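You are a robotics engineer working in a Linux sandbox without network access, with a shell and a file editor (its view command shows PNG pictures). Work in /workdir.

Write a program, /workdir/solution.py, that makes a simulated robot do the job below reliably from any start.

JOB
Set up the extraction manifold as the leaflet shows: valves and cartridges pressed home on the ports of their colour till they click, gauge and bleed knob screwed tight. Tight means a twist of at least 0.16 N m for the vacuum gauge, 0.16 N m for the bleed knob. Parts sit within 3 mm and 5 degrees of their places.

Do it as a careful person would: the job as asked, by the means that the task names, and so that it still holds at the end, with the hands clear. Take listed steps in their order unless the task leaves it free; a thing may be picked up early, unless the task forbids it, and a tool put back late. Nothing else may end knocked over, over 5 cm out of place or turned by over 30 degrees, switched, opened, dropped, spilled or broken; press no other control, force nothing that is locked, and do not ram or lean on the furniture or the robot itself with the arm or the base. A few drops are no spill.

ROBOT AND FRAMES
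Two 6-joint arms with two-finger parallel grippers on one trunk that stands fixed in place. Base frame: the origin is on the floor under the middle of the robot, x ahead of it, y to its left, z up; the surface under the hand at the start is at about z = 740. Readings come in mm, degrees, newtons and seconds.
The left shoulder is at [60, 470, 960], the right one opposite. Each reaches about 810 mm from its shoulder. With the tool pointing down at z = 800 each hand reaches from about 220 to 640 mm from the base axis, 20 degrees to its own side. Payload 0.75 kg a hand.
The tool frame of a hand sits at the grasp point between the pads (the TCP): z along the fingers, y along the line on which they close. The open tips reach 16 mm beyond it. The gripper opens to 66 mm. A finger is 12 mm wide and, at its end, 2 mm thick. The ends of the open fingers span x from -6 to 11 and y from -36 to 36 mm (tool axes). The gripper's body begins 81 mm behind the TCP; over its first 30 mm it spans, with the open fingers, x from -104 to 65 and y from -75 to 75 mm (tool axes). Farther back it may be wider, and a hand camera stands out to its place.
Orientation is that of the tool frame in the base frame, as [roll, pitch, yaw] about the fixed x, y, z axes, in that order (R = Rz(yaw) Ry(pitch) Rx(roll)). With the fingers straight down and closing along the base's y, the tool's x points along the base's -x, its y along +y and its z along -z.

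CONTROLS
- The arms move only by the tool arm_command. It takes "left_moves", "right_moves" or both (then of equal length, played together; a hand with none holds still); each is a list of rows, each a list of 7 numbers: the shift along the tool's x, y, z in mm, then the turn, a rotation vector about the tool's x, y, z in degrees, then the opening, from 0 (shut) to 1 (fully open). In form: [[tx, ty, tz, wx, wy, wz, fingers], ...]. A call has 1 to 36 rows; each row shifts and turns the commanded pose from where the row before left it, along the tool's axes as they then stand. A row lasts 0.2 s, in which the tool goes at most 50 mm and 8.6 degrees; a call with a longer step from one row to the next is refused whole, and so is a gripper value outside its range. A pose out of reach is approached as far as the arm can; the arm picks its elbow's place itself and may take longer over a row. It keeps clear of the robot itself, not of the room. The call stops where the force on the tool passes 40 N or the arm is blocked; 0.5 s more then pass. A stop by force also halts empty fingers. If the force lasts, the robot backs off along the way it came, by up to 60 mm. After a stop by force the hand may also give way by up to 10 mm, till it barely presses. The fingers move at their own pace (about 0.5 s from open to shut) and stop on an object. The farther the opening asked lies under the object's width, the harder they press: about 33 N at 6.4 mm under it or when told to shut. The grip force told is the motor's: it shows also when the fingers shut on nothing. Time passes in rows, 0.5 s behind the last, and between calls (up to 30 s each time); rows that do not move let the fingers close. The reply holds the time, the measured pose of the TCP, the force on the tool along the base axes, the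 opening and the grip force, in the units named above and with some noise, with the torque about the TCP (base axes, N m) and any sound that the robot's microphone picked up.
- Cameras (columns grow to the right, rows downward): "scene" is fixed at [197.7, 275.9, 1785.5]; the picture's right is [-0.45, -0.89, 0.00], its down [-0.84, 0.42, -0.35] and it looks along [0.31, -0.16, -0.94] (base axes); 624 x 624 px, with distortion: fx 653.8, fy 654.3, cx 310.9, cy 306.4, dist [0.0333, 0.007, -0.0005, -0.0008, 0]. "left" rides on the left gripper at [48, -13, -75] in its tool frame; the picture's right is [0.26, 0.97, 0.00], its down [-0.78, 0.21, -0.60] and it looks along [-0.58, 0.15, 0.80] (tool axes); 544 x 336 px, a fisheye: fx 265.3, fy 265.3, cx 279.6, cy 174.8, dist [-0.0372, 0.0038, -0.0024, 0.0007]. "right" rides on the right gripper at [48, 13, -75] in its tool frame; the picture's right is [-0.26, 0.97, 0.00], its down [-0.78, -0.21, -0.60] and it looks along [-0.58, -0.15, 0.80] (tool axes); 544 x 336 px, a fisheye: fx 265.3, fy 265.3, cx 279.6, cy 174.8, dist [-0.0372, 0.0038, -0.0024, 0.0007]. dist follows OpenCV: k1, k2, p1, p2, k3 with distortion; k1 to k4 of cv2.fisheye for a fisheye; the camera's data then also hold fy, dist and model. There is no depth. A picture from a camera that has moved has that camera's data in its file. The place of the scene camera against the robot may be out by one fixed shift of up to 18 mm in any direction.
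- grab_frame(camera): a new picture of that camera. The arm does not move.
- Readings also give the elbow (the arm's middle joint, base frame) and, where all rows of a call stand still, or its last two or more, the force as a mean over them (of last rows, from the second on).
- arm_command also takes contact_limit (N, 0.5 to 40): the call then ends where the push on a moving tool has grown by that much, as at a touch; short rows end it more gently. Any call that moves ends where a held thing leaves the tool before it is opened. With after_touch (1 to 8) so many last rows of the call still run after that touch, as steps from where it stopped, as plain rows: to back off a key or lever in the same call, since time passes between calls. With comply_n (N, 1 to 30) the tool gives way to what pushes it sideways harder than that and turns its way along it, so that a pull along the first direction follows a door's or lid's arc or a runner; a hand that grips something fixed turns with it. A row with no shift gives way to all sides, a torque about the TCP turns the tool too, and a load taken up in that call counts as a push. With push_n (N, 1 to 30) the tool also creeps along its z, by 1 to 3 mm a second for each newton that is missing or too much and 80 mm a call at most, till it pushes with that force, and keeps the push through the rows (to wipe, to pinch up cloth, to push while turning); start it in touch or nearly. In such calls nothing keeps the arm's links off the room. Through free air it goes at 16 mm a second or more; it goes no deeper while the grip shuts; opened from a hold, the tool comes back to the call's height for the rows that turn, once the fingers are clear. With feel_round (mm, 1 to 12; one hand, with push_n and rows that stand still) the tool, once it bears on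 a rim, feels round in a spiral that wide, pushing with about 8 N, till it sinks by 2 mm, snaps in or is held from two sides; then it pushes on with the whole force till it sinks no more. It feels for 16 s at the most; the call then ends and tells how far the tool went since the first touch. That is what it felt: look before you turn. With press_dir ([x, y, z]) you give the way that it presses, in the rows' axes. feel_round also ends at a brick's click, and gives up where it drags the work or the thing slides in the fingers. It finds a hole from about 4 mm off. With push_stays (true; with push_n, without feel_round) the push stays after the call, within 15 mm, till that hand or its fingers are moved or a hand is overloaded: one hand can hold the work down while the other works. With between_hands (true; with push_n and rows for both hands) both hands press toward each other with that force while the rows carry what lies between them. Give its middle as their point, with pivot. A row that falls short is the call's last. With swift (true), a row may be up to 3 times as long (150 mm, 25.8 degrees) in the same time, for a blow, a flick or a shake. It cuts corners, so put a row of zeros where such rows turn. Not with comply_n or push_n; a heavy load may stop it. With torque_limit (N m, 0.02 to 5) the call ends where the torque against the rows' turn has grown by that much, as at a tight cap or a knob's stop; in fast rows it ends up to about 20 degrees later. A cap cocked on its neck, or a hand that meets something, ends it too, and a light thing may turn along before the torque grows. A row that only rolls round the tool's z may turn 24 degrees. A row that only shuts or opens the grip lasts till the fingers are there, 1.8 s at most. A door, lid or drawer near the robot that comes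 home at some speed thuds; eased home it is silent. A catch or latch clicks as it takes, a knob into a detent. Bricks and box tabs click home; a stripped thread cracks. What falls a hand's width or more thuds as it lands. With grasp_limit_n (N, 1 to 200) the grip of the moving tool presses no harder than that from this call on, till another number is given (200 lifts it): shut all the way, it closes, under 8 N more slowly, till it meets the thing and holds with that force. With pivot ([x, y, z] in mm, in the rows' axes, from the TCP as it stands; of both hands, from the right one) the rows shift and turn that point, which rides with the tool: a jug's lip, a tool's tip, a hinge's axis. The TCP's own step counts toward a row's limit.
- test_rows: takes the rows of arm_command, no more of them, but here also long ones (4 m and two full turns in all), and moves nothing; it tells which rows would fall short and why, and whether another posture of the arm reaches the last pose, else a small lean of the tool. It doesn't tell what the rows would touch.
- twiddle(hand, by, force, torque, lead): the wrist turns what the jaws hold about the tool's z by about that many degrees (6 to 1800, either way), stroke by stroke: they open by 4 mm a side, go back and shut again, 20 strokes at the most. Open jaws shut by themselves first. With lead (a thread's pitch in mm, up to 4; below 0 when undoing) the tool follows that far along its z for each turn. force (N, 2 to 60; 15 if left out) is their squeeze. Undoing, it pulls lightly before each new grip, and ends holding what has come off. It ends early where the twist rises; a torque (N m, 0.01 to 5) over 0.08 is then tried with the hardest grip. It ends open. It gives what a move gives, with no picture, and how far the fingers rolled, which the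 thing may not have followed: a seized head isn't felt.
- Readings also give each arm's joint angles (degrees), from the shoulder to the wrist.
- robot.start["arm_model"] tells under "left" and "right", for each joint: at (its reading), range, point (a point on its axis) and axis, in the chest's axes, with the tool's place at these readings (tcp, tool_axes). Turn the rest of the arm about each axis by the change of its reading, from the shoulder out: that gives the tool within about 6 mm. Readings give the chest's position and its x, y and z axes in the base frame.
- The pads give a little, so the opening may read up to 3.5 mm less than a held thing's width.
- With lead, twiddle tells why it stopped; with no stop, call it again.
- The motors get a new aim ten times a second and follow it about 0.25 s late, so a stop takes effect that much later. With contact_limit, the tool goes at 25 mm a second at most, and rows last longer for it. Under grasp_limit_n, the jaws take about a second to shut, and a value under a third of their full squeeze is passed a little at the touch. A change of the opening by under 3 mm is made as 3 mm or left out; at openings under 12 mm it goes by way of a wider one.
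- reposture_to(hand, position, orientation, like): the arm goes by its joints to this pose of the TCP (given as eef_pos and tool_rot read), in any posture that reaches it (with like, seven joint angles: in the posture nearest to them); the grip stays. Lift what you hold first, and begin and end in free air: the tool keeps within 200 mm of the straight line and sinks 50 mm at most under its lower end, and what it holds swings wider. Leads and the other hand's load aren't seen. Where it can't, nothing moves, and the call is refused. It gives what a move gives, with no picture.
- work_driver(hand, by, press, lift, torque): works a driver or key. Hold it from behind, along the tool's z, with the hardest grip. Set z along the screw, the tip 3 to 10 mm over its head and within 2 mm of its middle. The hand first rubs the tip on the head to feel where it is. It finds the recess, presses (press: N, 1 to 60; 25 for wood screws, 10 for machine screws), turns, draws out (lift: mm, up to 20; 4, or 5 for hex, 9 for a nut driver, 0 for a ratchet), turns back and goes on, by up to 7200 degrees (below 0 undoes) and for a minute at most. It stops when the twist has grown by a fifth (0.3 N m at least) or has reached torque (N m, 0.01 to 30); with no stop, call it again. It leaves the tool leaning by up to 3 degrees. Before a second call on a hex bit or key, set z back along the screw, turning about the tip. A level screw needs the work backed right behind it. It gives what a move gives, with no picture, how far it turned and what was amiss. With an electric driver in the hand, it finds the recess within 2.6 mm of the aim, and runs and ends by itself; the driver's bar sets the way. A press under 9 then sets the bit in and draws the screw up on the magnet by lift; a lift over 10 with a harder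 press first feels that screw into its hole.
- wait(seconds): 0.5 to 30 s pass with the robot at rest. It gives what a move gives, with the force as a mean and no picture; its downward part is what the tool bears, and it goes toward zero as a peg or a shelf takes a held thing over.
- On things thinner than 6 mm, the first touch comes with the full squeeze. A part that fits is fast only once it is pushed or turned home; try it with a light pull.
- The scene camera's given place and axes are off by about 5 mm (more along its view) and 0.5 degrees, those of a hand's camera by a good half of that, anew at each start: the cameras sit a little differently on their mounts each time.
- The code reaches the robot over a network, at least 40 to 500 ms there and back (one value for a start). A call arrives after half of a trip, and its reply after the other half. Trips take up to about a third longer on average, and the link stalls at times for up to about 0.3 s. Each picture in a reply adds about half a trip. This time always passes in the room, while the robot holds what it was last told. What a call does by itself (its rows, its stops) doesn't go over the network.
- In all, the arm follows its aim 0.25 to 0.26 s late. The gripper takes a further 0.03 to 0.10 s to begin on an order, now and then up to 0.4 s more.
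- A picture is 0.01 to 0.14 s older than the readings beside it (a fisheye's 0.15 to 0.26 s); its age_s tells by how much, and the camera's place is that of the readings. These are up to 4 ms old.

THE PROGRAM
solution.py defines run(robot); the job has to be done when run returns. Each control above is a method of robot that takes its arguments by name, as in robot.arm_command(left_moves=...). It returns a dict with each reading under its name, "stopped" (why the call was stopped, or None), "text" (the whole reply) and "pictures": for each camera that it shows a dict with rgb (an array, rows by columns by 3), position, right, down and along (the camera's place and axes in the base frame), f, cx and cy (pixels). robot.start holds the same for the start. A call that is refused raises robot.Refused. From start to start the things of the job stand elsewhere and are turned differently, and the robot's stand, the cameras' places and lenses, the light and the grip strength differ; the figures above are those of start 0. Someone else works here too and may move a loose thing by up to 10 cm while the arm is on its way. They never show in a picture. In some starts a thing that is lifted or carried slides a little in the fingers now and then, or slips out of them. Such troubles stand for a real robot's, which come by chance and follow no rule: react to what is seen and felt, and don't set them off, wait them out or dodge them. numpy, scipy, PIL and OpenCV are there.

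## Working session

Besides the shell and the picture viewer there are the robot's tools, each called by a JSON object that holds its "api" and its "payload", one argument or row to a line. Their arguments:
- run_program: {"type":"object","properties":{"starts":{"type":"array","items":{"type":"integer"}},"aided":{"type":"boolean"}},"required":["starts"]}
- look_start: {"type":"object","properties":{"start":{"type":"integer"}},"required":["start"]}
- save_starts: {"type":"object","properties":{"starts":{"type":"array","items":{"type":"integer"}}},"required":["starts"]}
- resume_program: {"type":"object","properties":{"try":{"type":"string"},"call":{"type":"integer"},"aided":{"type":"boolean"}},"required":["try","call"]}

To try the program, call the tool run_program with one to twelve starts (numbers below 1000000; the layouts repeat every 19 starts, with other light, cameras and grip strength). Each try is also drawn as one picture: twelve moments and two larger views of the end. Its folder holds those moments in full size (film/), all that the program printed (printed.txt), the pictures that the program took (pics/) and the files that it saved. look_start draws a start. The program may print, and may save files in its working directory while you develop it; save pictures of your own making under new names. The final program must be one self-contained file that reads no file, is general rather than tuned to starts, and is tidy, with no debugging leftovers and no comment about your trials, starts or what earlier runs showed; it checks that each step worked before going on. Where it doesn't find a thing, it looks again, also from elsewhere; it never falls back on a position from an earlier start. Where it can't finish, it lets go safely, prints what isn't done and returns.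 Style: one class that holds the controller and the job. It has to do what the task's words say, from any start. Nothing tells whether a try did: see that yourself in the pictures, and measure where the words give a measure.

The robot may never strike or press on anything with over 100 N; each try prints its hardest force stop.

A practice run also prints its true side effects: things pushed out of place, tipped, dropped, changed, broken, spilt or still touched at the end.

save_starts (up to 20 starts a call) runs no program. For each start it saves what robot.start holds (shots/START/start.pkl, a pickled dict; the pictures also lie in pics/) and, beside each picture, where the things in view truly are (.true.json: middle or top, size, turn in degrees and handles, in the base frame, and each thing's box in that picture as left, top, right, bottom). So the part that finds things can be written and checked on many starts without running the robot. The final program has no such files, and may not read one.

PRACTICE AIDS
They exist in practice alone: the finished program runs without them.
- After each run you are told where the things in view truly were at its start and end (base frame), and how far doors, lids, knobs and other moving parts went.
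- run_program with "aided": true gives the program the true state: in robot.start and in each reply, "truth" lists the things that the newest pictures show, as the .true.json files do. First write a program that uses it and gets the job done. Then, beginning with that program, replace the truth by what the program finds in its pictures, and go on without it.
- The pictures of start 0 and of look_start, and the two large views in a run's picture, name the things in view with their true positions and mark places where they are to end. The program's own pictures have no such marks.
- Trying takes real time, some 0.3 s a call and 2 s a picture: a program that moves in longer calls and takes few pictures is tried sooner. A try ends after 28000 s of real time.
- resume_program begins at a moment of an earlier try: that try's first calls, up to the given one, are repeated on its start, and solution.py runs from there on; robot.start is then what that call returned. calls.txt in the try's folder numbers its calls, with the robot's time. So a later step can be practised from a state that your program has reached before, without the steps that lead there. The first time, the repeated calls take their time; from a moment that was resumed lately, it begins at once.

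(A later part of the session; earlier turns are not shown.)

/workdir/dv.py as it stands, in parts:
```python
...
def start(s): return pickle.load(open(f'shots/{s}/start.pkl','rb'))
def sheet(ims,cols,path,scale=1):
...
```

View /workdir/v/a.png

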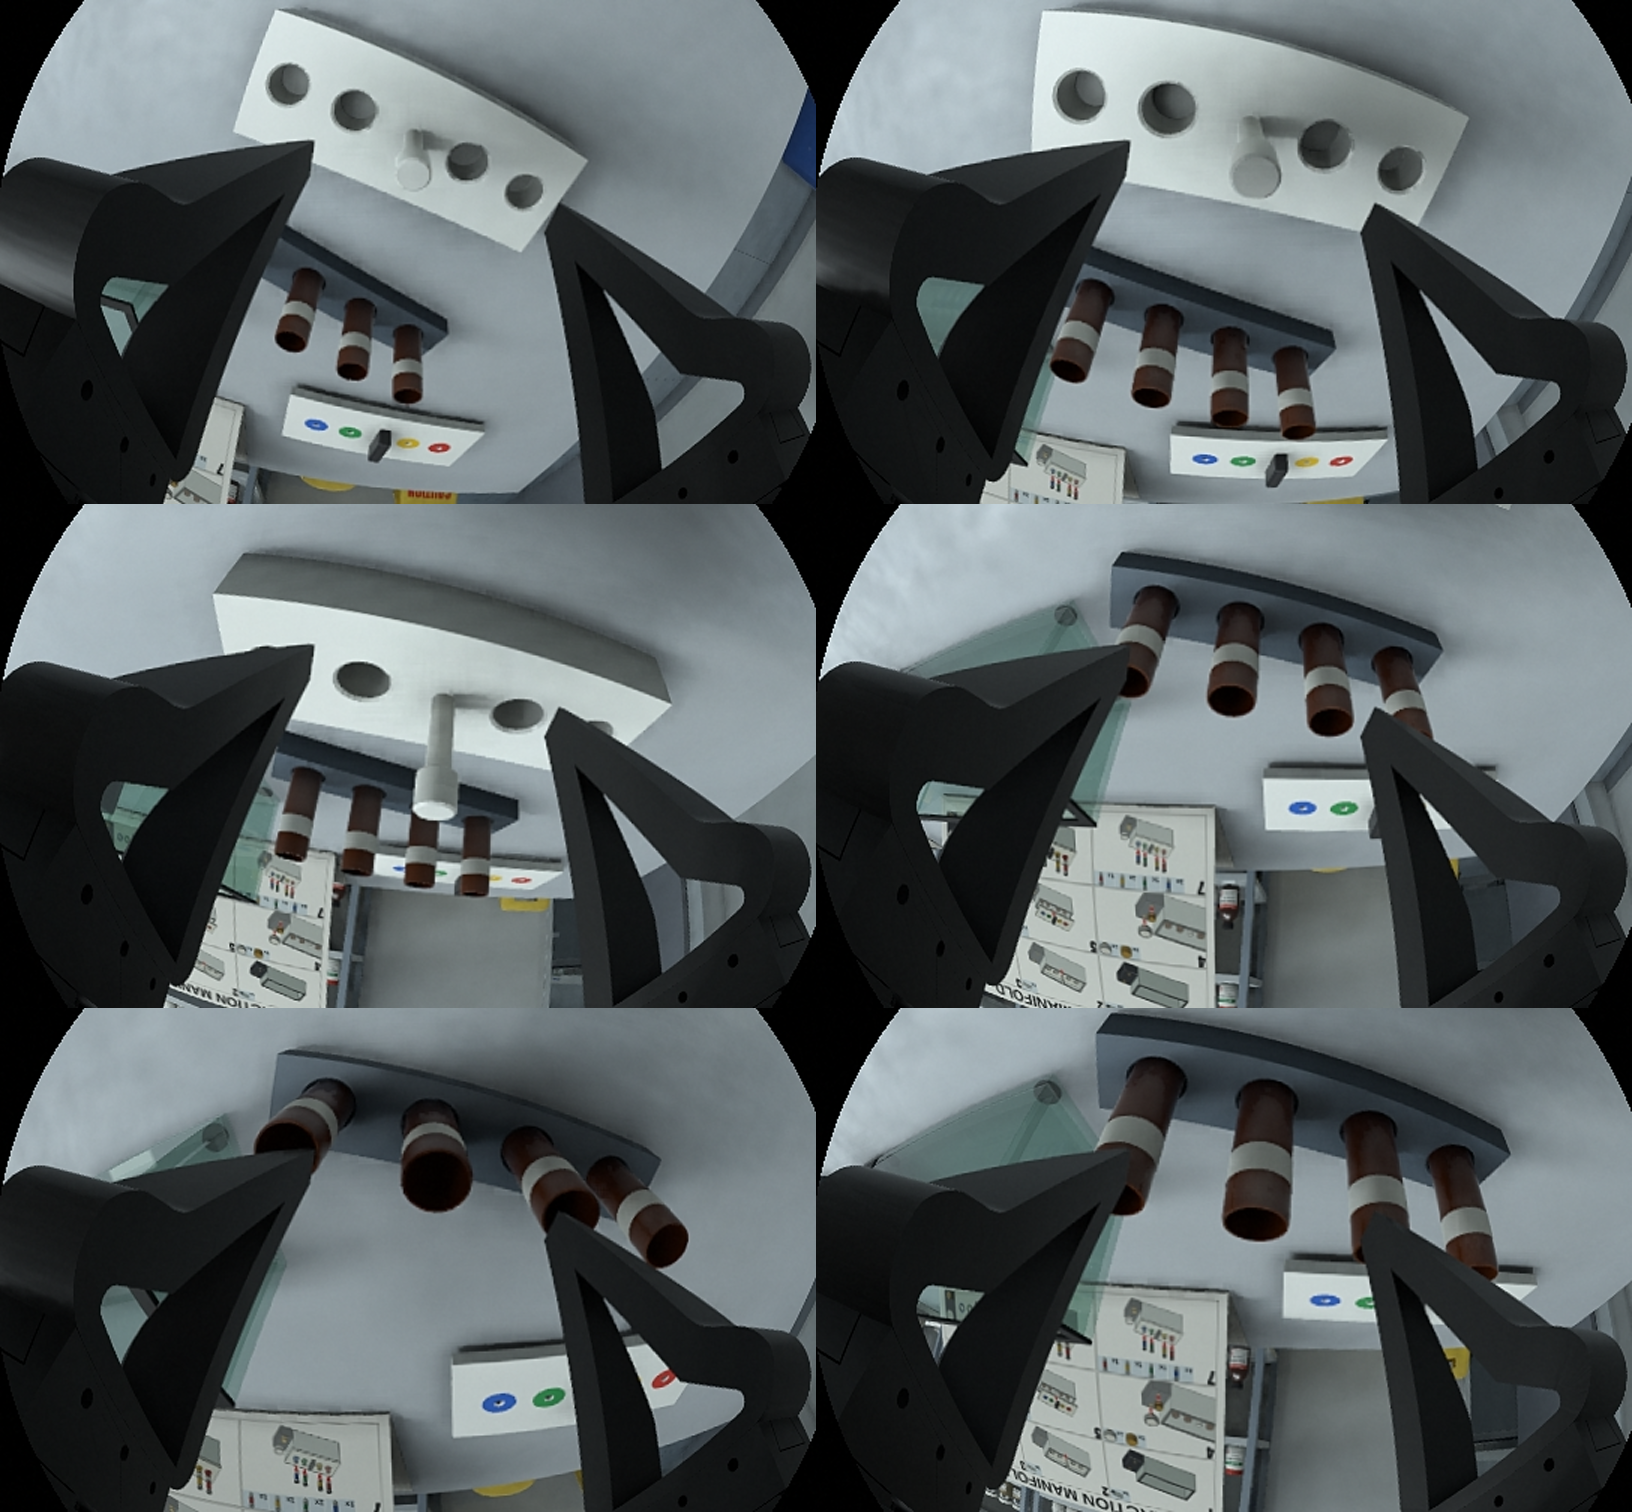

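View /workdir/v/b.png

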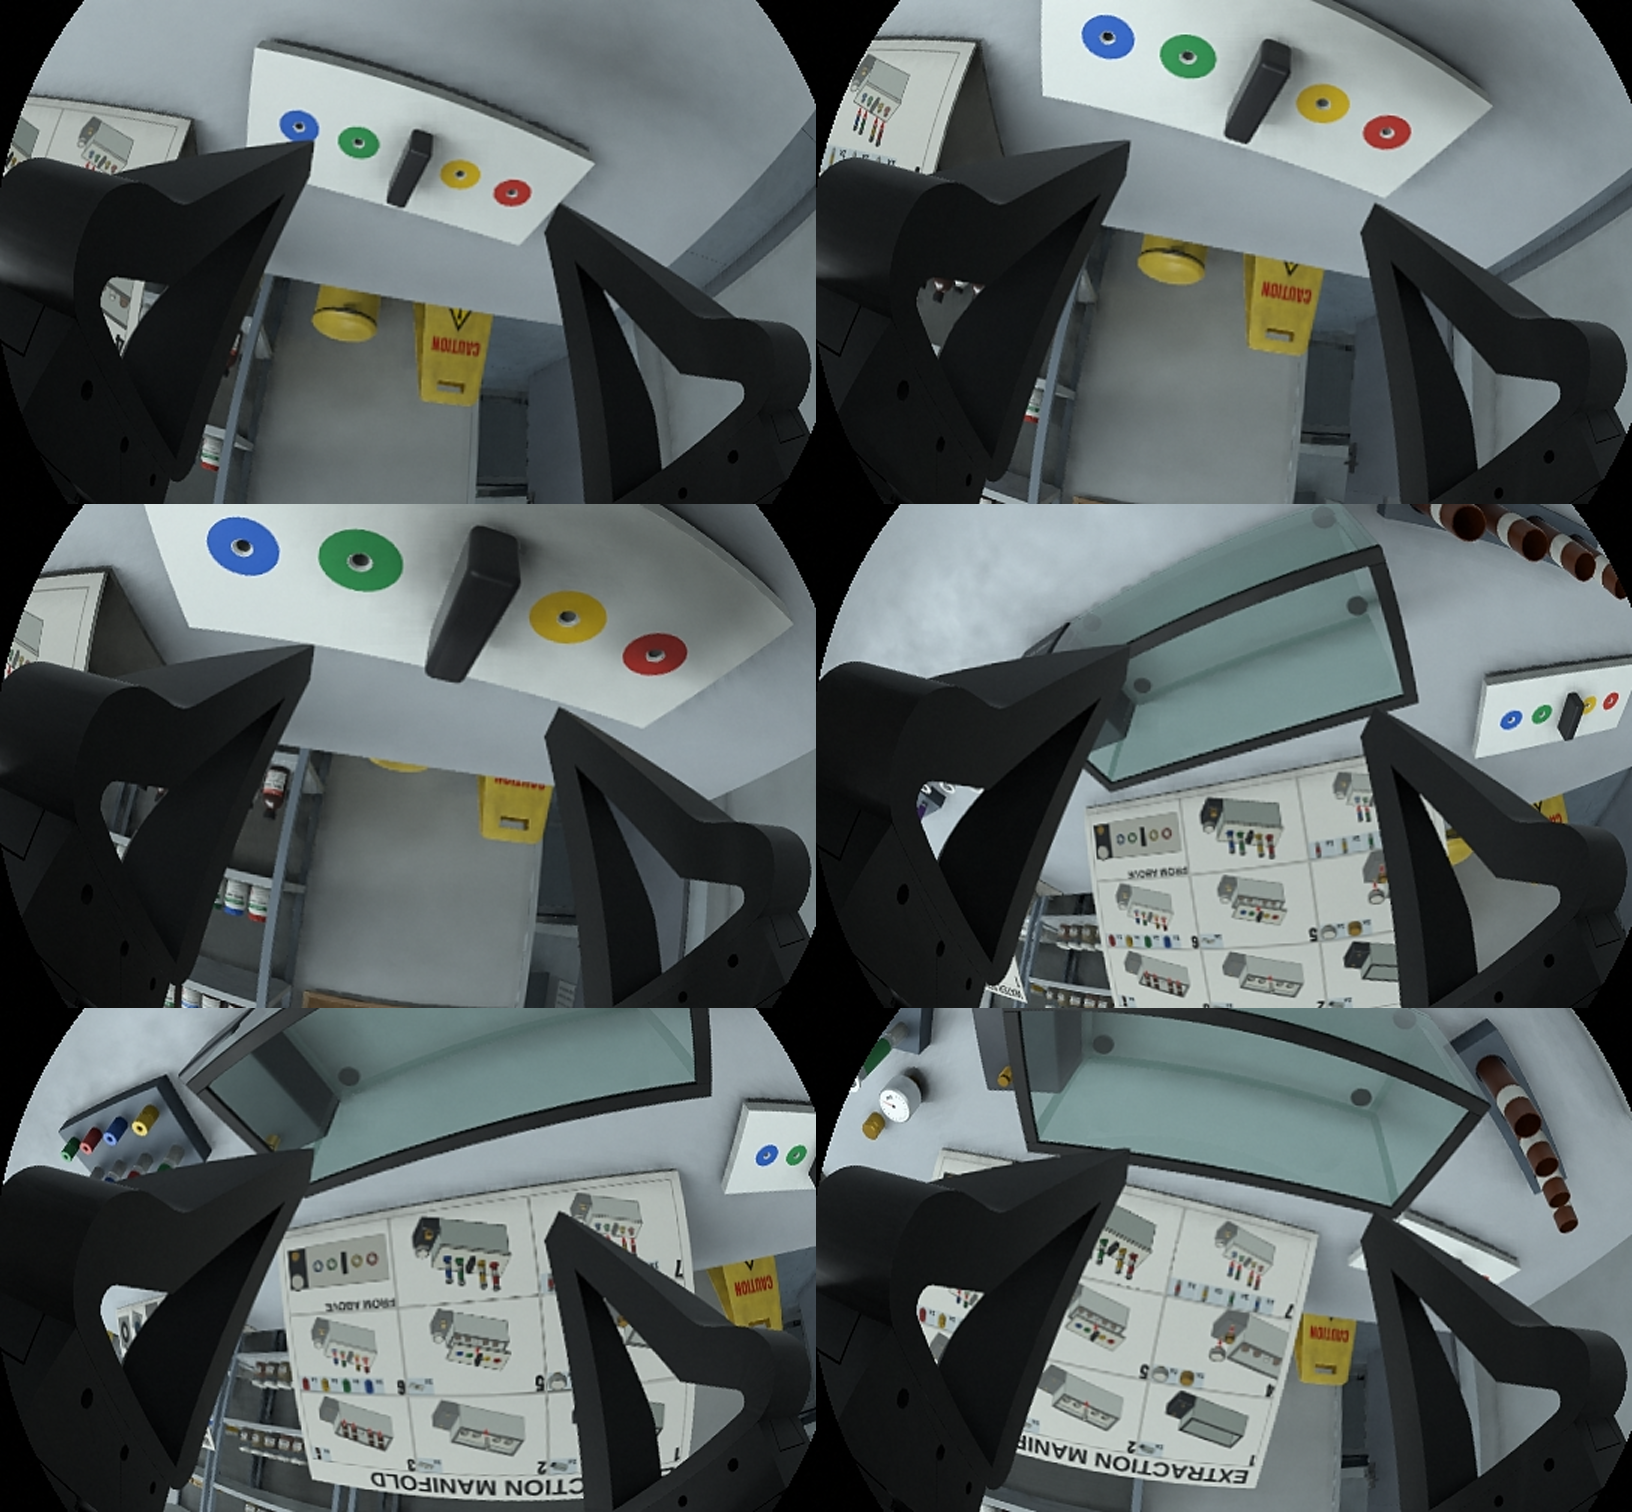

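View /workdir/v/c.png

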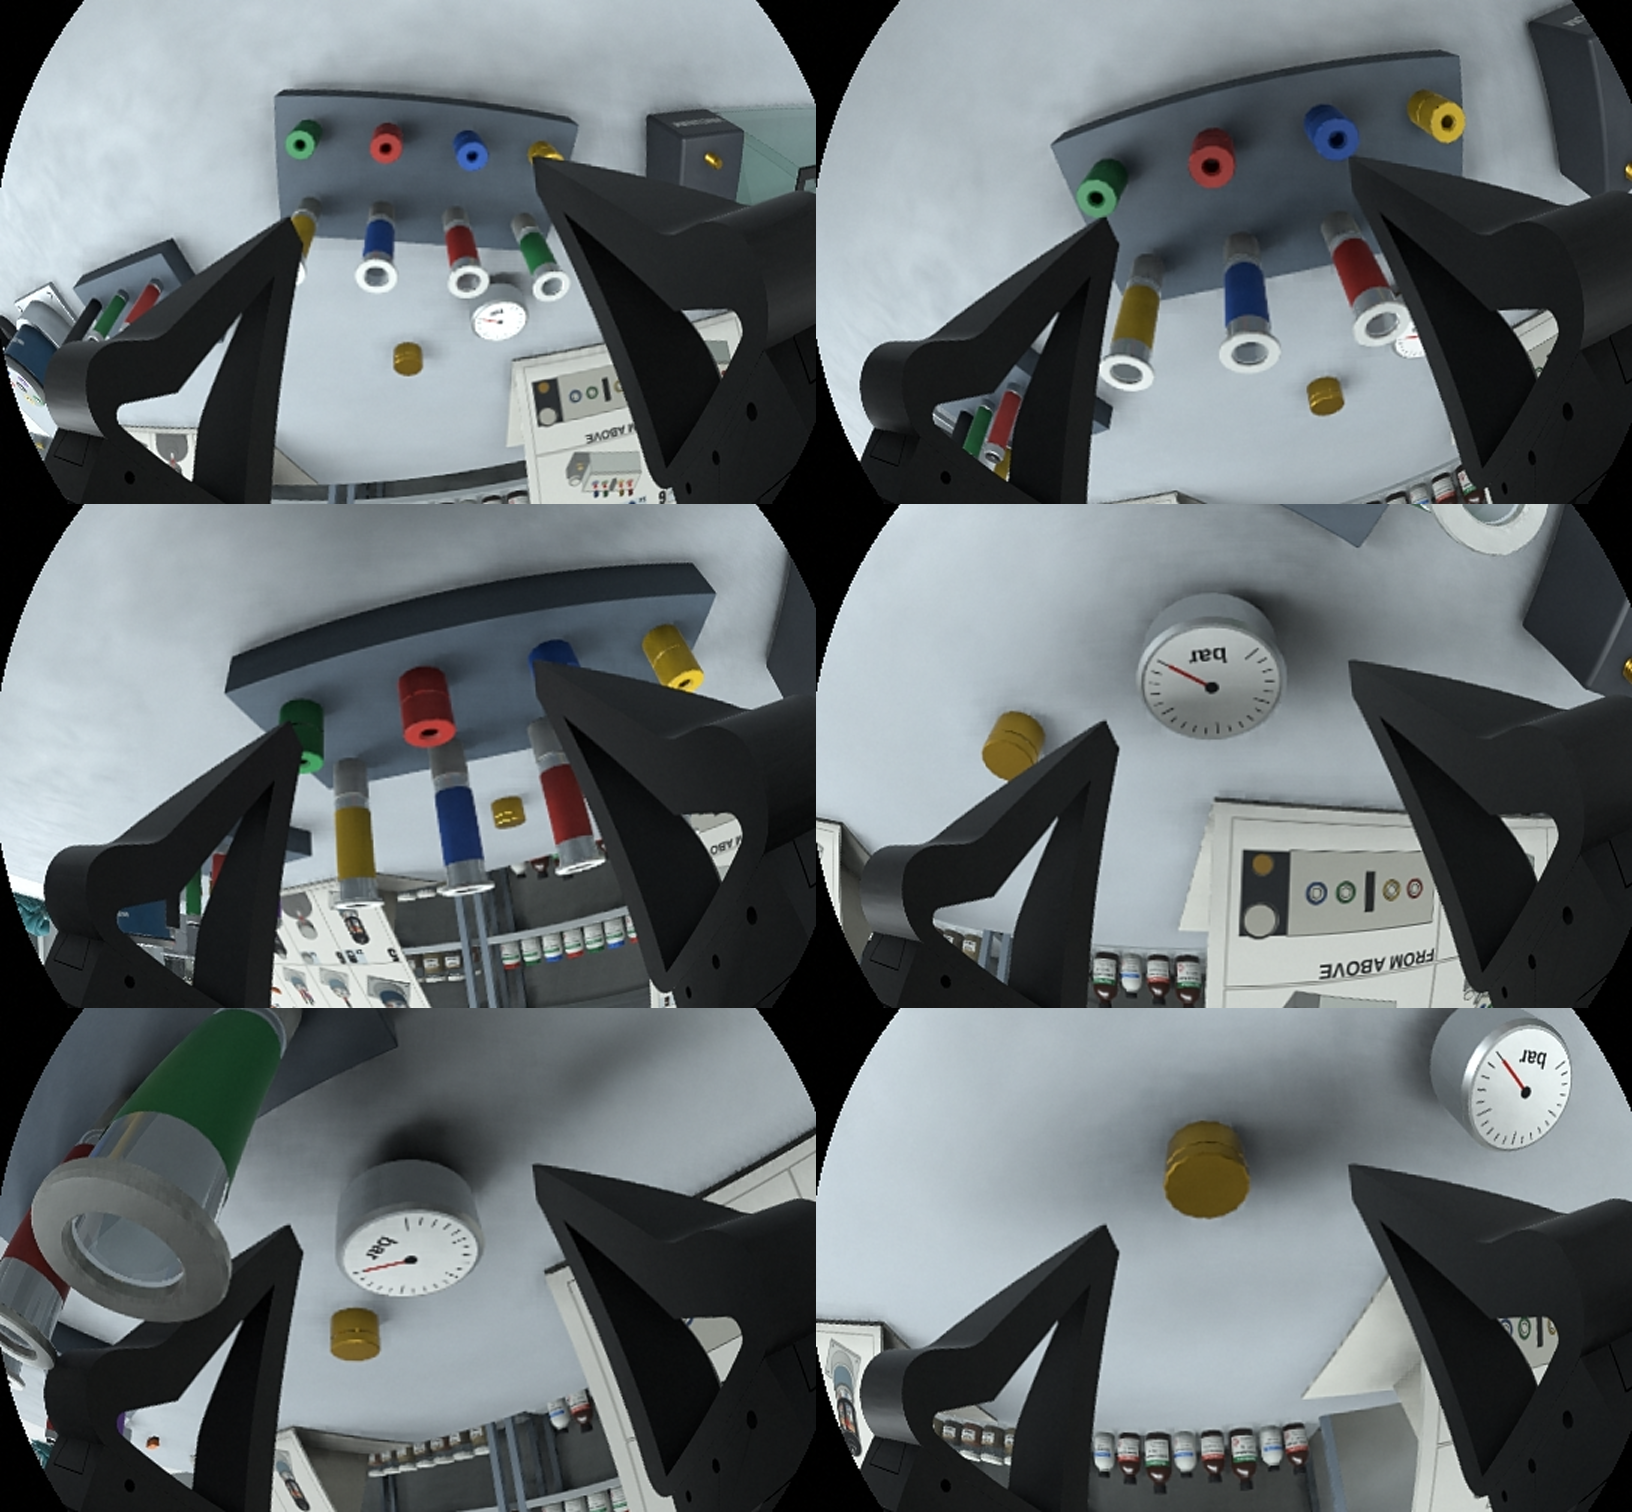

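View /workdir/v/d.png

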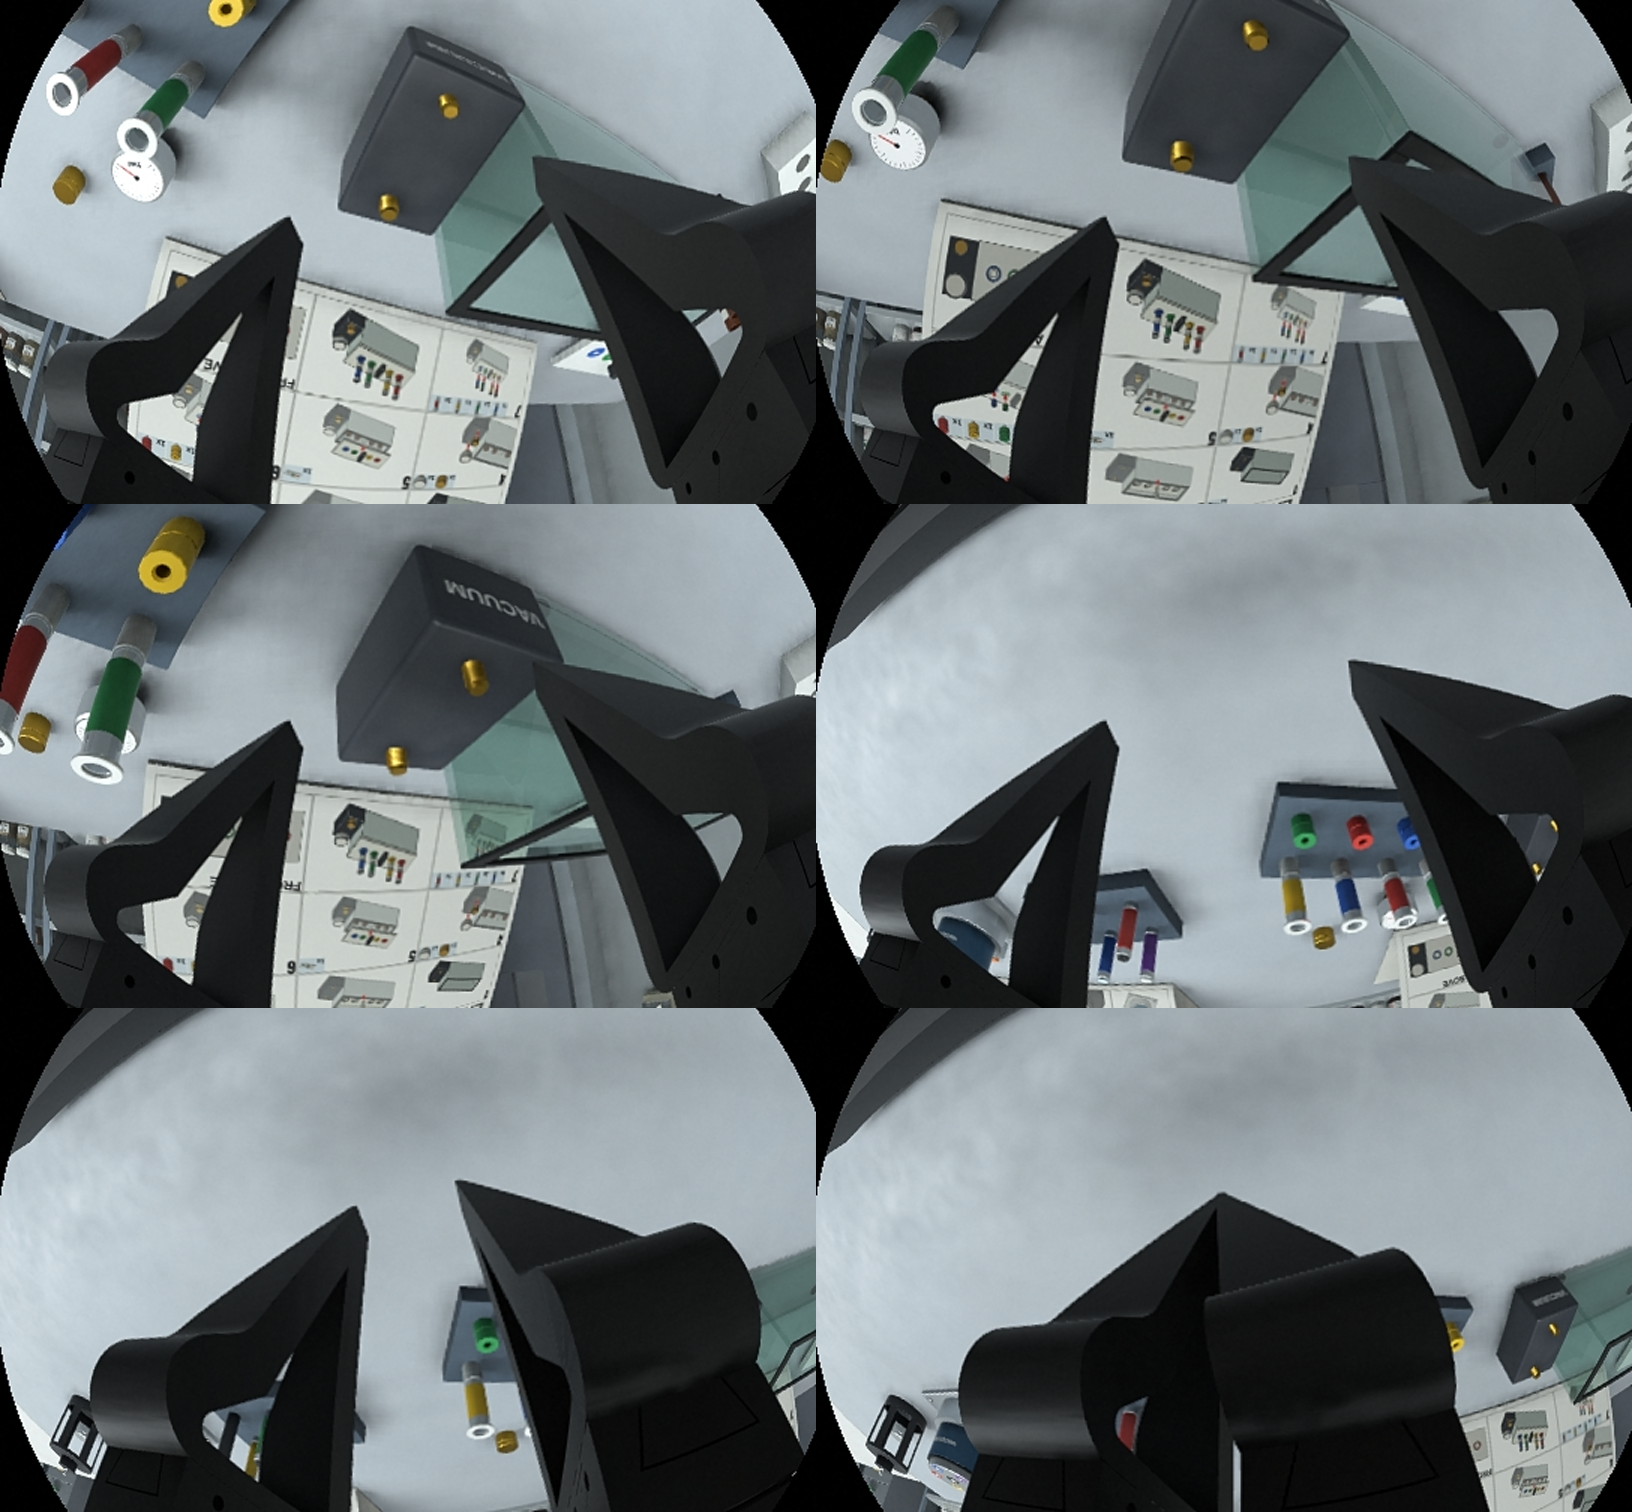

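```bash
cd /workdir; cat >> dv.py <<'EOF'
def rpy(a): return Rot.from_euler('xyz',a,degrees=True).as_matrix()
J6=[0,1,3,4,5,6]
class Kin:
    def __init__(s,m):
        s.at=np.radians(m['at'])[J6]; s.pt=np.array(m['point'])[J6]+[0,0,960]; a=np.array(m['axis'])[J6]; s.ax=a/np.linalg.norm(a,axis=1)[:,None]
        s.tcp=np.array(m['tcp'])+[0,0,960]; u,_,v=np.linalg.svd(np.array(m['tool_axes']).T); s.R=u@v
    def fk(s,q,full=False):
        R=np.eye(3); t=np.zeros(3); A=[];P=[]
        for i in range(6):
            A.append(R@s.ax[i]); P.append(R@s.pt[i]+t)
            Ri=Rot.from_rotvec(s.ax[i]*(q[i]-s.at[i])).as_matrix()
            t=t+R@(s.pt[i]-Ri@s.pt[i]); R=R@Ri
        p=R@s.tcp+t; A=np.array(A);P=np.array(P)
        J=np.vstack([np.cross(A,p-P).T,A.T])
        return (p,R@s.R,J,A,P) if full else (p,R@s.R,J)
    def ik(s,p,R,q):
        q=q.copy()
        for _ in range(30):
            pp,RR,J=s.fk(q); e=np.r_[p-pp,Rot.from_matrix(R@RR.T).as_rotvec()]
            q+=np.linalg.solve(J,e)
            if np.abs(e).max()<1e-7: break
        return q
EOF
python3 -c "
from dv import *
L=pickle.load(open('runs/003_start0/log.pkl','rb'))
st=start(0)
import matplotlib
" ; python3 -c "
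from dv import *
L=pickle.load(open('runs/003_start0/log.pkl','rb'))
st=start(0)
k={h:Kin(st['arm_model'][h]) for h in('left','right')}
for l in L:
    if 'pic' in l: continue
    h=l['h']; r=l['r']; q=np.radians(r[h+'_joint angles'])[J6]
    p,R,J=k[h].fk(q)
    qm=k[h].ik(np.array(r[h+'_eef_pos']),rpy(r[h+'_tool_rot']),q)
    qc=k[h].ik(l['p'],l['R'],q)
    tau=J[:3].T@np.array(r[h+'_contact_force'])/1000+J[3:].T@np.array(r[h+'_wrist_torque'])
    print('%-6s'%l['tag'],h[0],'fk',(p-r[h+'_eef_pos']).round(1),'q-qc',np.degrees(qm-qc),'tau',tau)
" | cut -c1-150
```

```text
       l fk [-0.2  0.3 -0.2] q-qc [-0.21  0.99 -1.09  0.28  0.17 -0.27] tau [ 0.18 -0.32 -2.72  0.11 -1.8   0.01]
       r fk [0.3 0.3 0.3] q-qc [-0.43  0.57 -0.54  0.61  0.63 -0.55] tau [ 0.15 -0.28 -2.55  0.1  -1.14  0.01]
rack   l fk [ 0.2  0.1 -0.1] q-qc [ 0.07 -0.54  0.03  0.46  0.66 -0.17] tau [0.26 0.77 3.08 0.09 1.8  0.  ]
rack   l fk [-0.1 -0.2 -0.4] q-qc [ 0.02 -0.73 -0.72  0.6   0.75 -0.26] tau [ 0.07 -1.16 -1.21 -0.02 -0.13 -0.02]
rack   l fk [-0. -0.  0.] q-qc [-0.79  1.01 -0.68  2.08 -0.56 -2.25] tau [ 0.02 -0.11 -2.74 -0.12 -0.92  0.03]
vial   l fk [-0.5  0.2 -0.5] q-qc [-0.16 -0.64  1.29  1.02 -0.91 -1.  ] tau [ 0.36  0.77  2.94  0.01  1.41 -0.05]
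vial   l fk [ 0.1  0.3 -0.5] q-qc [-0.07 -0.62  0.89  0.79 -0.85 -0.2 ] tau [-0.07  1.1   3.31 -0.02  2.   -0.01]
vial   l fk [0.3 0.3 0.4] q-qc [ 0.13  1.59 -0.84  1.6   0.81 -1.33] tau [ 0.24  0.85 -2.09  0.06 -1.06 -0.  ]
lid    l fk [-0.1 -0.1 -0.3] q-qc [-0.14 -0.41  1.38  1.23 -0.9  -0.94] tau [-0.21  0.99  3.7   0.08  2.51  0.02]
lid    l fk [ 0.1 -0.2  0.1] q-qc [-0.14 -0.31  0.86  1.79  0.35 -1.13] tau [-0.13  1.66  4.17  0.15  2.94  0.05]
lid    l fk [-0.1 -0.6  0.3] q-qc [ 0.14  0.16 -0.38  1.07  1.09 -0.41] tau [ 0.29  1.48  3.95  0.01  2.84 -0.06]
up     l fk [-0.2 -0.6 -0.1] q-qc [-0.49  2.21 -0.6   0.98 -0.37 -0.66] tau [-0.   -0.9  -3.87 -0.14 -2.9  -0.04]
tank   l fk [-0.3  0.3 -0.7] q-qc [-0.28  0.04  1.24  0.05 -0.68  0.19] tau [-0.13  1.95  3.5  -0.12  1.89 -0.01]
tank   l fk [ 0.3  0.1 -0.2] q-qc [-0.04 -1.26  1.76  0.34  0.1   0.06] tau [ 0.14  1.6   4.36 -0.06  3.3  -0.06]
tank   l fk [ 0.2 -0.3  0.6] q-qc [-0.26  0.77  0.98  0.46 -0.52 -0.51] tau [-0.74  3.01  3.15  0.3   1.45  0.02]
back   l fk [-0.2 -0.3  0.3] q-qc [-0.41  1.25 -0.96  0.45 -0.06 -0.4 ] tau [ 0.3  -0.19 -2.98  0.13 -2.07 -0.02]
tray   r fk [ 0.5  0.  -0. ] q-qc [-0.06 -0.56  0.66  0.73 -0.12 -0.24] tau [-0.4   0.87  3.17 -0.12  1.89  0.03]
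tray   r fk [ 0.4 -0.   0.3] q-qc [ 0.21 -0.34 -0.79  0.83  0.84 -0.83] tau [ 0.31 -1.47 -1.08  0.19  0.02  0.01]
tray   r fk [0.1 0.2 0.2] q-qc [-0.06  1.38 -0.68  1.22  0.33 -0.74] tau [ 0.83  0.32 -2.64 -0.28 -1.33  0.07]
up     r fk [ 0.3 -0.4 -0.2] q-qc [ 0.27 -0.32  0.64  0.42 -0.65  0.01] tau [0.12 0.57 2.88 0.02 1.65 0.02]
gauge  r fk [ 0.1  0.1 -0.5] q-qc [ 0.04 -1.02  1.12  0.75  0.64  0.07] tau [ 0.05  0.92  3.29 -0.02  2.6  -0.03]
gauge  r fk [-0.2  0.4 -0.6] q-qc [ 0.12 -0.27  0.23  0.63  0.29  0.04] tau [0.7  2.25 4.42 0.19 3.12 0.01]
gauge  r fk [0.4 0.4 0.6] q-qc [-0.24  0.33 -0.27  1.14  0.1  -1.14] tau [-1.64  1.28  3.43  0.05  2.54  0.02]
up     r fk [-0.1  0.3  0.7] q-qc [ 0.14  2.35  0.12  0.57 -0.31  0.1 ] tau [-0.59  1.89  0.65 -0.17 -0.35  0.01]
knob   r fk [0.4 0.2 0.5] q-qc [ 0.39 -0.51  0.97  0.62  0.45 -0.05] tau [-0.29  1.19  3.7  -0.1   3.03  0.  ]
up     r fk [ 0.2 -0.2  0. ] q-qc [-0.25  2.44 -0.92  1.05  0.01 -0.68] tau [ 0.3  -0.11 -3.37  0.12 -2.87  0.01]
blk    r fk [ 0.2 -0.4  0.1] q-qc [-0.21  1.16 -0.01  0.38  0.25  0.1 ] tau [-0.06  1.92  2.2  -0.08  0.89  0.02]
blk    r fk [-0.3 -0.  -0.2] q-qc [ 0.18  0.62 -1.44  0.65  1.23 -0.38] tau [-0.06 -1.47 -2.09  0.06 -0.99  0.03]
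blk    r fk [ 0.6  0.1 -0. ] q-qc [-0.02  2.12 -0.89  0.46  0.77 -0.07] tau [ 0.05  0.58 -2.66 -0.   -1.54 -0.  ]
back   r fk [ 0.4 -0.2 -0. ] q-qc [ 0.51  1.23 -0.19  0.36 -0.77 -0.08] tau [ 0.01 -0.28 -2.75  0.08 -1.88  0.04]
g      r fk [0.2 0.2 0.2] q-qc [-0.02  0.88 -0.71  0.51  0.51 -0.3 ] tau [-0.32 -0.16 -2.62 -0.16 -1.36  0.02]
g      r fk [ 0.4 -0.   0.2] q-qc [-0.07  0.75 -0.58  0.78  0.48 -0.5 ] tau [ 0.2  -0.12 -2.05  0.12 -1.    0.01]
g      r fk [ 0.2 -0.  -0.1] q-qc [-0.04  0.57 -0.37  0.69  0.14 -0.42] tau [-0.14 -0.04 -2.32 -0.08 -1.23 -0.03]
g      r fk [0.5 0.  0.3] q-qc [-0.02  0.54 -0.34  0.69  0.14 -0.4 ] tau [ 0.1   0.41 -0.48  0.07 -0.69  0.02]
g      r fk [0.5 0.1 0.2] q-qc [-0.04  0.52 -0.34  0.69  0.16 -0.42] tau [-0.11  0.41 -0.55 -0.11 -0.8  -0.02]
step0  r fk [0.5 0.1 0.1] q-qc [ 0.11  0.22 -0.04  0.69  0.17 -0.37] tau [ 0.24  0.67  1.3   0.09  0.24 -0.02]
step0  r fk [-0.1 -0.2 -0.2] q-qc [-0.09 -0.01  0.12  0.68  0.24 -0.56] tau [-0.27  0.63  2.58 -0.22  1.26  0.  ]
step0  r fk [-0.1 -0.3 -0.2] q-qc [-0.13 -0.34  0.18  0.7   0.16 -0.71] tau [ 0.33  0.57  1.99  0.16  0.89 -0.02]
step0  r fk [-0.  -0.1 -0.6] q-qc [-0.07 -0.66  0.32  0.74  0.21 -0.67] tau [ 0.61  0.55  2.46  0.3   1.28 -0.01]
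step0  r fk [ 0.  -0.1  0.1] q-qc [-0.02 -0.51  0.34  0.7   0.17 -0.6 ] tau [ 0.3   0.66  2.76  0.11  1.48 -0.04]
step0  r fk [0.2 0.3 0.5] q-qc [-0.08 -0.49  0.23  0.74  0.12 -0.69] tau [ 0.12  0.31  2.44 -0.01  1.43 -0.02]
step0  r fk [-0.   0.4 -0.2] q-qc [-0.4  -0.18 -0.23  0.68  0.2  -0.97] tau [ 0.05  0.02  0.97 -0.06  0.62 -0.02]
step0  r fk [ 0.  -0.1 -0.2] q-qc [-0.42  0.16 -0.6   0.68  0.22 -0.99] tau [-0.09 -0.25 -0.71 -0.1  -0.31 -0.01]
step0  r fk [-0.1 -0.4 -0.4] q-qc [-0.56  0.43 -0.55  0.76  0.21 -1.17] tau [-0.24 -0.51 -2.11 -0.2  -0.73 -0.04]
step0  r fk [-0.2 -0.  -0.2] q-qc [-0.51  0.72 -0.51  0.68  0.15 -1.09] tau [-0.16 -0.25 -2.47 -0.18 -1.36 -0.07]
step0  r fk [0.2 0.2 0.2] q-qc [-0.42  0.77 -0.49  0.64  0.21 -0.98] tau [-0.19 -0.24 -2.91 -0.22 -1.66 -0.07]
step0  r fk [ 0.1  0.1 -0. ] q-qc [-0.29  0.97 -0.65  0.71  0.25 -0.89] tau [-0.11  0.02 -2.38 -0.11 -1.43 -0.01]
step1  r fk [-0.3 -0.4 -0.3] q-qc [-0.33  0.8  -0.42  0.71  0.2  -0.83] tau [-0.11 -0.27 -2.22 -0.11 -1.1  -0.04]
step1  r fk [-0.3 -0.2 -0.2] q-qc [-0.27  0.58 -0.18  0.72  0.16 -0.77] tau [-0.22  0.09 -1.18 -0.22 -0.64 -0.05]
step1  r fk [-0.2  0.1  0.2] q-qc [-0.4   0.32  0.08  0.76  0.03 -1.01] tau [-0.43  0.33  0.08 -0.32  0.09 -0.02]
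step1  r fk [0.1 0.1 0.1] q-qc [-0.52  0.13  0.26  0.76  0.04 -1.14] tau [-0.21  0.23 -0.4  -0.18 -0.39 -0.05]
step1  r fk [-0.1  0.2 -0. ] q-qc [-0.58 -0.13  0.51  0.7  -0.04 -1.07] tau [-0.38  0.91  2.32 -0.27  0.96 -0.01]
step1  r fk [0.2 0.2 0.4] q-qc [-0.65 -0.24  0.52  0.8   0.01 -1.19] tau [-0.22  0.47  2.16 -0.15  1.26  0.01]
step1  r fk [ 0.  -0.1  0.2] q-qc [-0.23 -0.05  0.27  0.73 -0.02 -0.73] tau [-0.17  0.53  1.44 -0.18  0.86 -0.05]
step1  r fk [-0.2 -0.2  0.1] q-qc [ 0.12  0.18 -0.    0.73  0.02 -0.38] tau [0.05 0.37 0.55 0.05 0.12 0.03]
step1  r fk [-0.2 -0.1 -0.1] q-qc [-0.03  0.35 -0.23  0.73  0.08 -0.63] tau [-0.   -0.13 -0.89 -0.03 -0.27  0.  ]
step1  r fk [0.  0.3 0.1] q-qc [ 0.08  0.5  -0.34  0.73  0.05 -0.52] tau [ 0.12 -0.4  -2.02  0.09 -1.14  0.02]
step1  r fk [0.2 0.2 0.2] q-qc [-0.01  0.7  -0.53  0.73  0.04 -0.61] tau [ 0.17 -0.36 -2.15  0.14 -1.17  0.02]
step1  r fk [-0.1  0.3  0.1] q-qc [-0.12  0.88 -0.43  0.75 -0.   -0.73] tau [ 0.06 -0.44 -2.85  0.06 -1.35  0.01]
step2  r fk [-0.   0.1  0.4] q-qc [-0.24  1.03 -0.28  0.69 -0.4  -0.82] tau [-0.19  0.09 -2.27 -0.14 -1.7  -0.  ]
step2  r fk [-0.4 -0.1 -0.2] q-qc [-0.27  1.04  0.04  0.75 -0.64 -0.88] tau [-0.07  0.37 -1.13 -0.06 -1.21  0.02]
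step2  r fk [-0.4 -0.2 -0.2] q-qc [-0.25  0.92  0.19  0.73 -0.31 -0.85] tau [ 0.06  0.98  0.34  0.05 -0.7   0.03]
step2  r fk [-0.2  0.1  0. ] q-qc [-0.28  0.94  0.38  0.75 -0.29 -0.88] tau [ 0.14  1.7   1.81  0.05 -0.18 -0.01]
step2  r fk [ 0.   0.  -0.2] q-qc [-0.25  1.01  0.39  0.75 -0.38 -0.85] tau [ 0.17  1.5   1.23  0.17 -0.43  0.06]
step2  r fk [0.2 0.2 0.2] q-qc [-0.26  0.9   0.44  0.74 -0.31 -0.85] tau [ 0.33  1.16  1.3   0.24 -0.19  0.01]
step2  r fk [ 0.   0.1 -0.1] q-qc [-0.26  0.68  0.14  0.74  0.2  -0.85] tau [-0.08  0.68  0.44 -0.16 -0.05 -0.07]
step2  r fk [-0.4  0.1 -0.2] q-qc [-0.31  0.4  -0.05  0.76  0.31 -0.91] tau [-0.07  0.43 -0.24 -0.14 -0.17 -0.07]
step2  r fk [-0.6 -0.2 -0.4] q-qc [-0.26  0.18 -0.31  0.71  0.35 -0.83] tau [ 0.12 -0.09 -0.57  0.1  -0.01  0.01]
step2  r fk [-0.  -0.1 -0.4] q-qc [-0.22 -0.06 -0.5   0.73  0.41 -0.81] tau [-0.09 -0.5  -1.27 -0.09 -0.25 -0.03]
step2  r fk [-0.2 -0.2 -0.3] q-qc [-0.23 -0.29 -0.51  0.74  0.3  -0.83] tau [ 0.25 -1.14 -1.75  0.14 -0.12 -0.01]
step2  r fk [0.4 0.1 0.3] q-qc [-0.2  -0.53 -0.28  0.72  0.09 -0.8 ] tau [ 0.05 -0.81 -1.04  0.05  0.06  0.02]
pre    r fk [-0.  -0.4 -0.5] q-qc [-0.44 -0.69 -0.84  1.51  0.76 -2.08] tau [ 0.3  -1.18 -1.27  0.03 -0.2  -0.04]
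press  r fk [0.4 0.2 0.1] q-qc [-0.51 -0.49 -0.8   1.58  0.51 -2.13] tau [-0.22 -1.21 -1.43 -0.15 -0.24 -0.06]
press  r fk [-0.  -0.3 -0.2] q-qc [-0.44 -0.28 -0.77  1.64  0.27 -2.03] tau [-0.02 -1.38 -1.51 -0.06 -0.26 -0.04]
press  r fk [ 0.2 -0.1 -0. ] q-qc [-0.46 -0.36 -0.7   1.7   0.29 -2.11] tau [-0.13 -1.39 -1.42 -0.1  -0.21 -0.06]
press  r fk [-0.   0.1 -0. ] q-qc [-0.28 -0.44 -0.61  1.63  0.19 -1.98] tau [-0.27 -1.23 -1.58 -0.14 -0.35 -0.06]
press  r fk [ 0.2  0.2 -0.1] q-qc [-0.28 -1.26 -0.54  1.63  0.94 -1.98] tau [-1.05 -4.07  0.01 -0.31  1.27 -0.  ]
press  r fk [0.4 0.3 0.2] q-qc [ 0.17 -2.19 -0.51  1.43  1.52 -1.25] tau [-0.63  0.59  1.59 -0.11  0.46  0.04]
up     r fk [-0.1  0.1  0.3] q-qc [-0.83  0.43 -0.47  0.73  0.32 -1.54] tau [ 0.24  1.38  1.35  0.22 -0.06  0.05]Traceback (most recent call last):
  File "<string>", line 5, in <module>
    import matplotlib
ModuleNotFoundError: No module named 'matplotlib'
```

```bash
cd /workdir; python3 -c "
from dv import *
L=pickle.load(open('runs/003_start0/log.pkl','rb'))
S=[l for l in L if 'pic' in l]
def crop(i,x,y,w,h,s): return cv2.resize(S[i]['pic']['rgb'][y:y+h,x:x+w],None,fx=s,fy=s,interpolation=cv2.INTER_CUBIC)[::-1,::-1]
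sheet([crop(9,120,0,160,110,4),crop(2,140,40,160,110,4),crop(17,220,80,160,110,4),crop(27,220,50,160,140,3.2),crop(3,210,100,160,120,3.7),crop(16,220,60,160,110,4)],2,'v/a.png')
"
```

```text
(no output)
```

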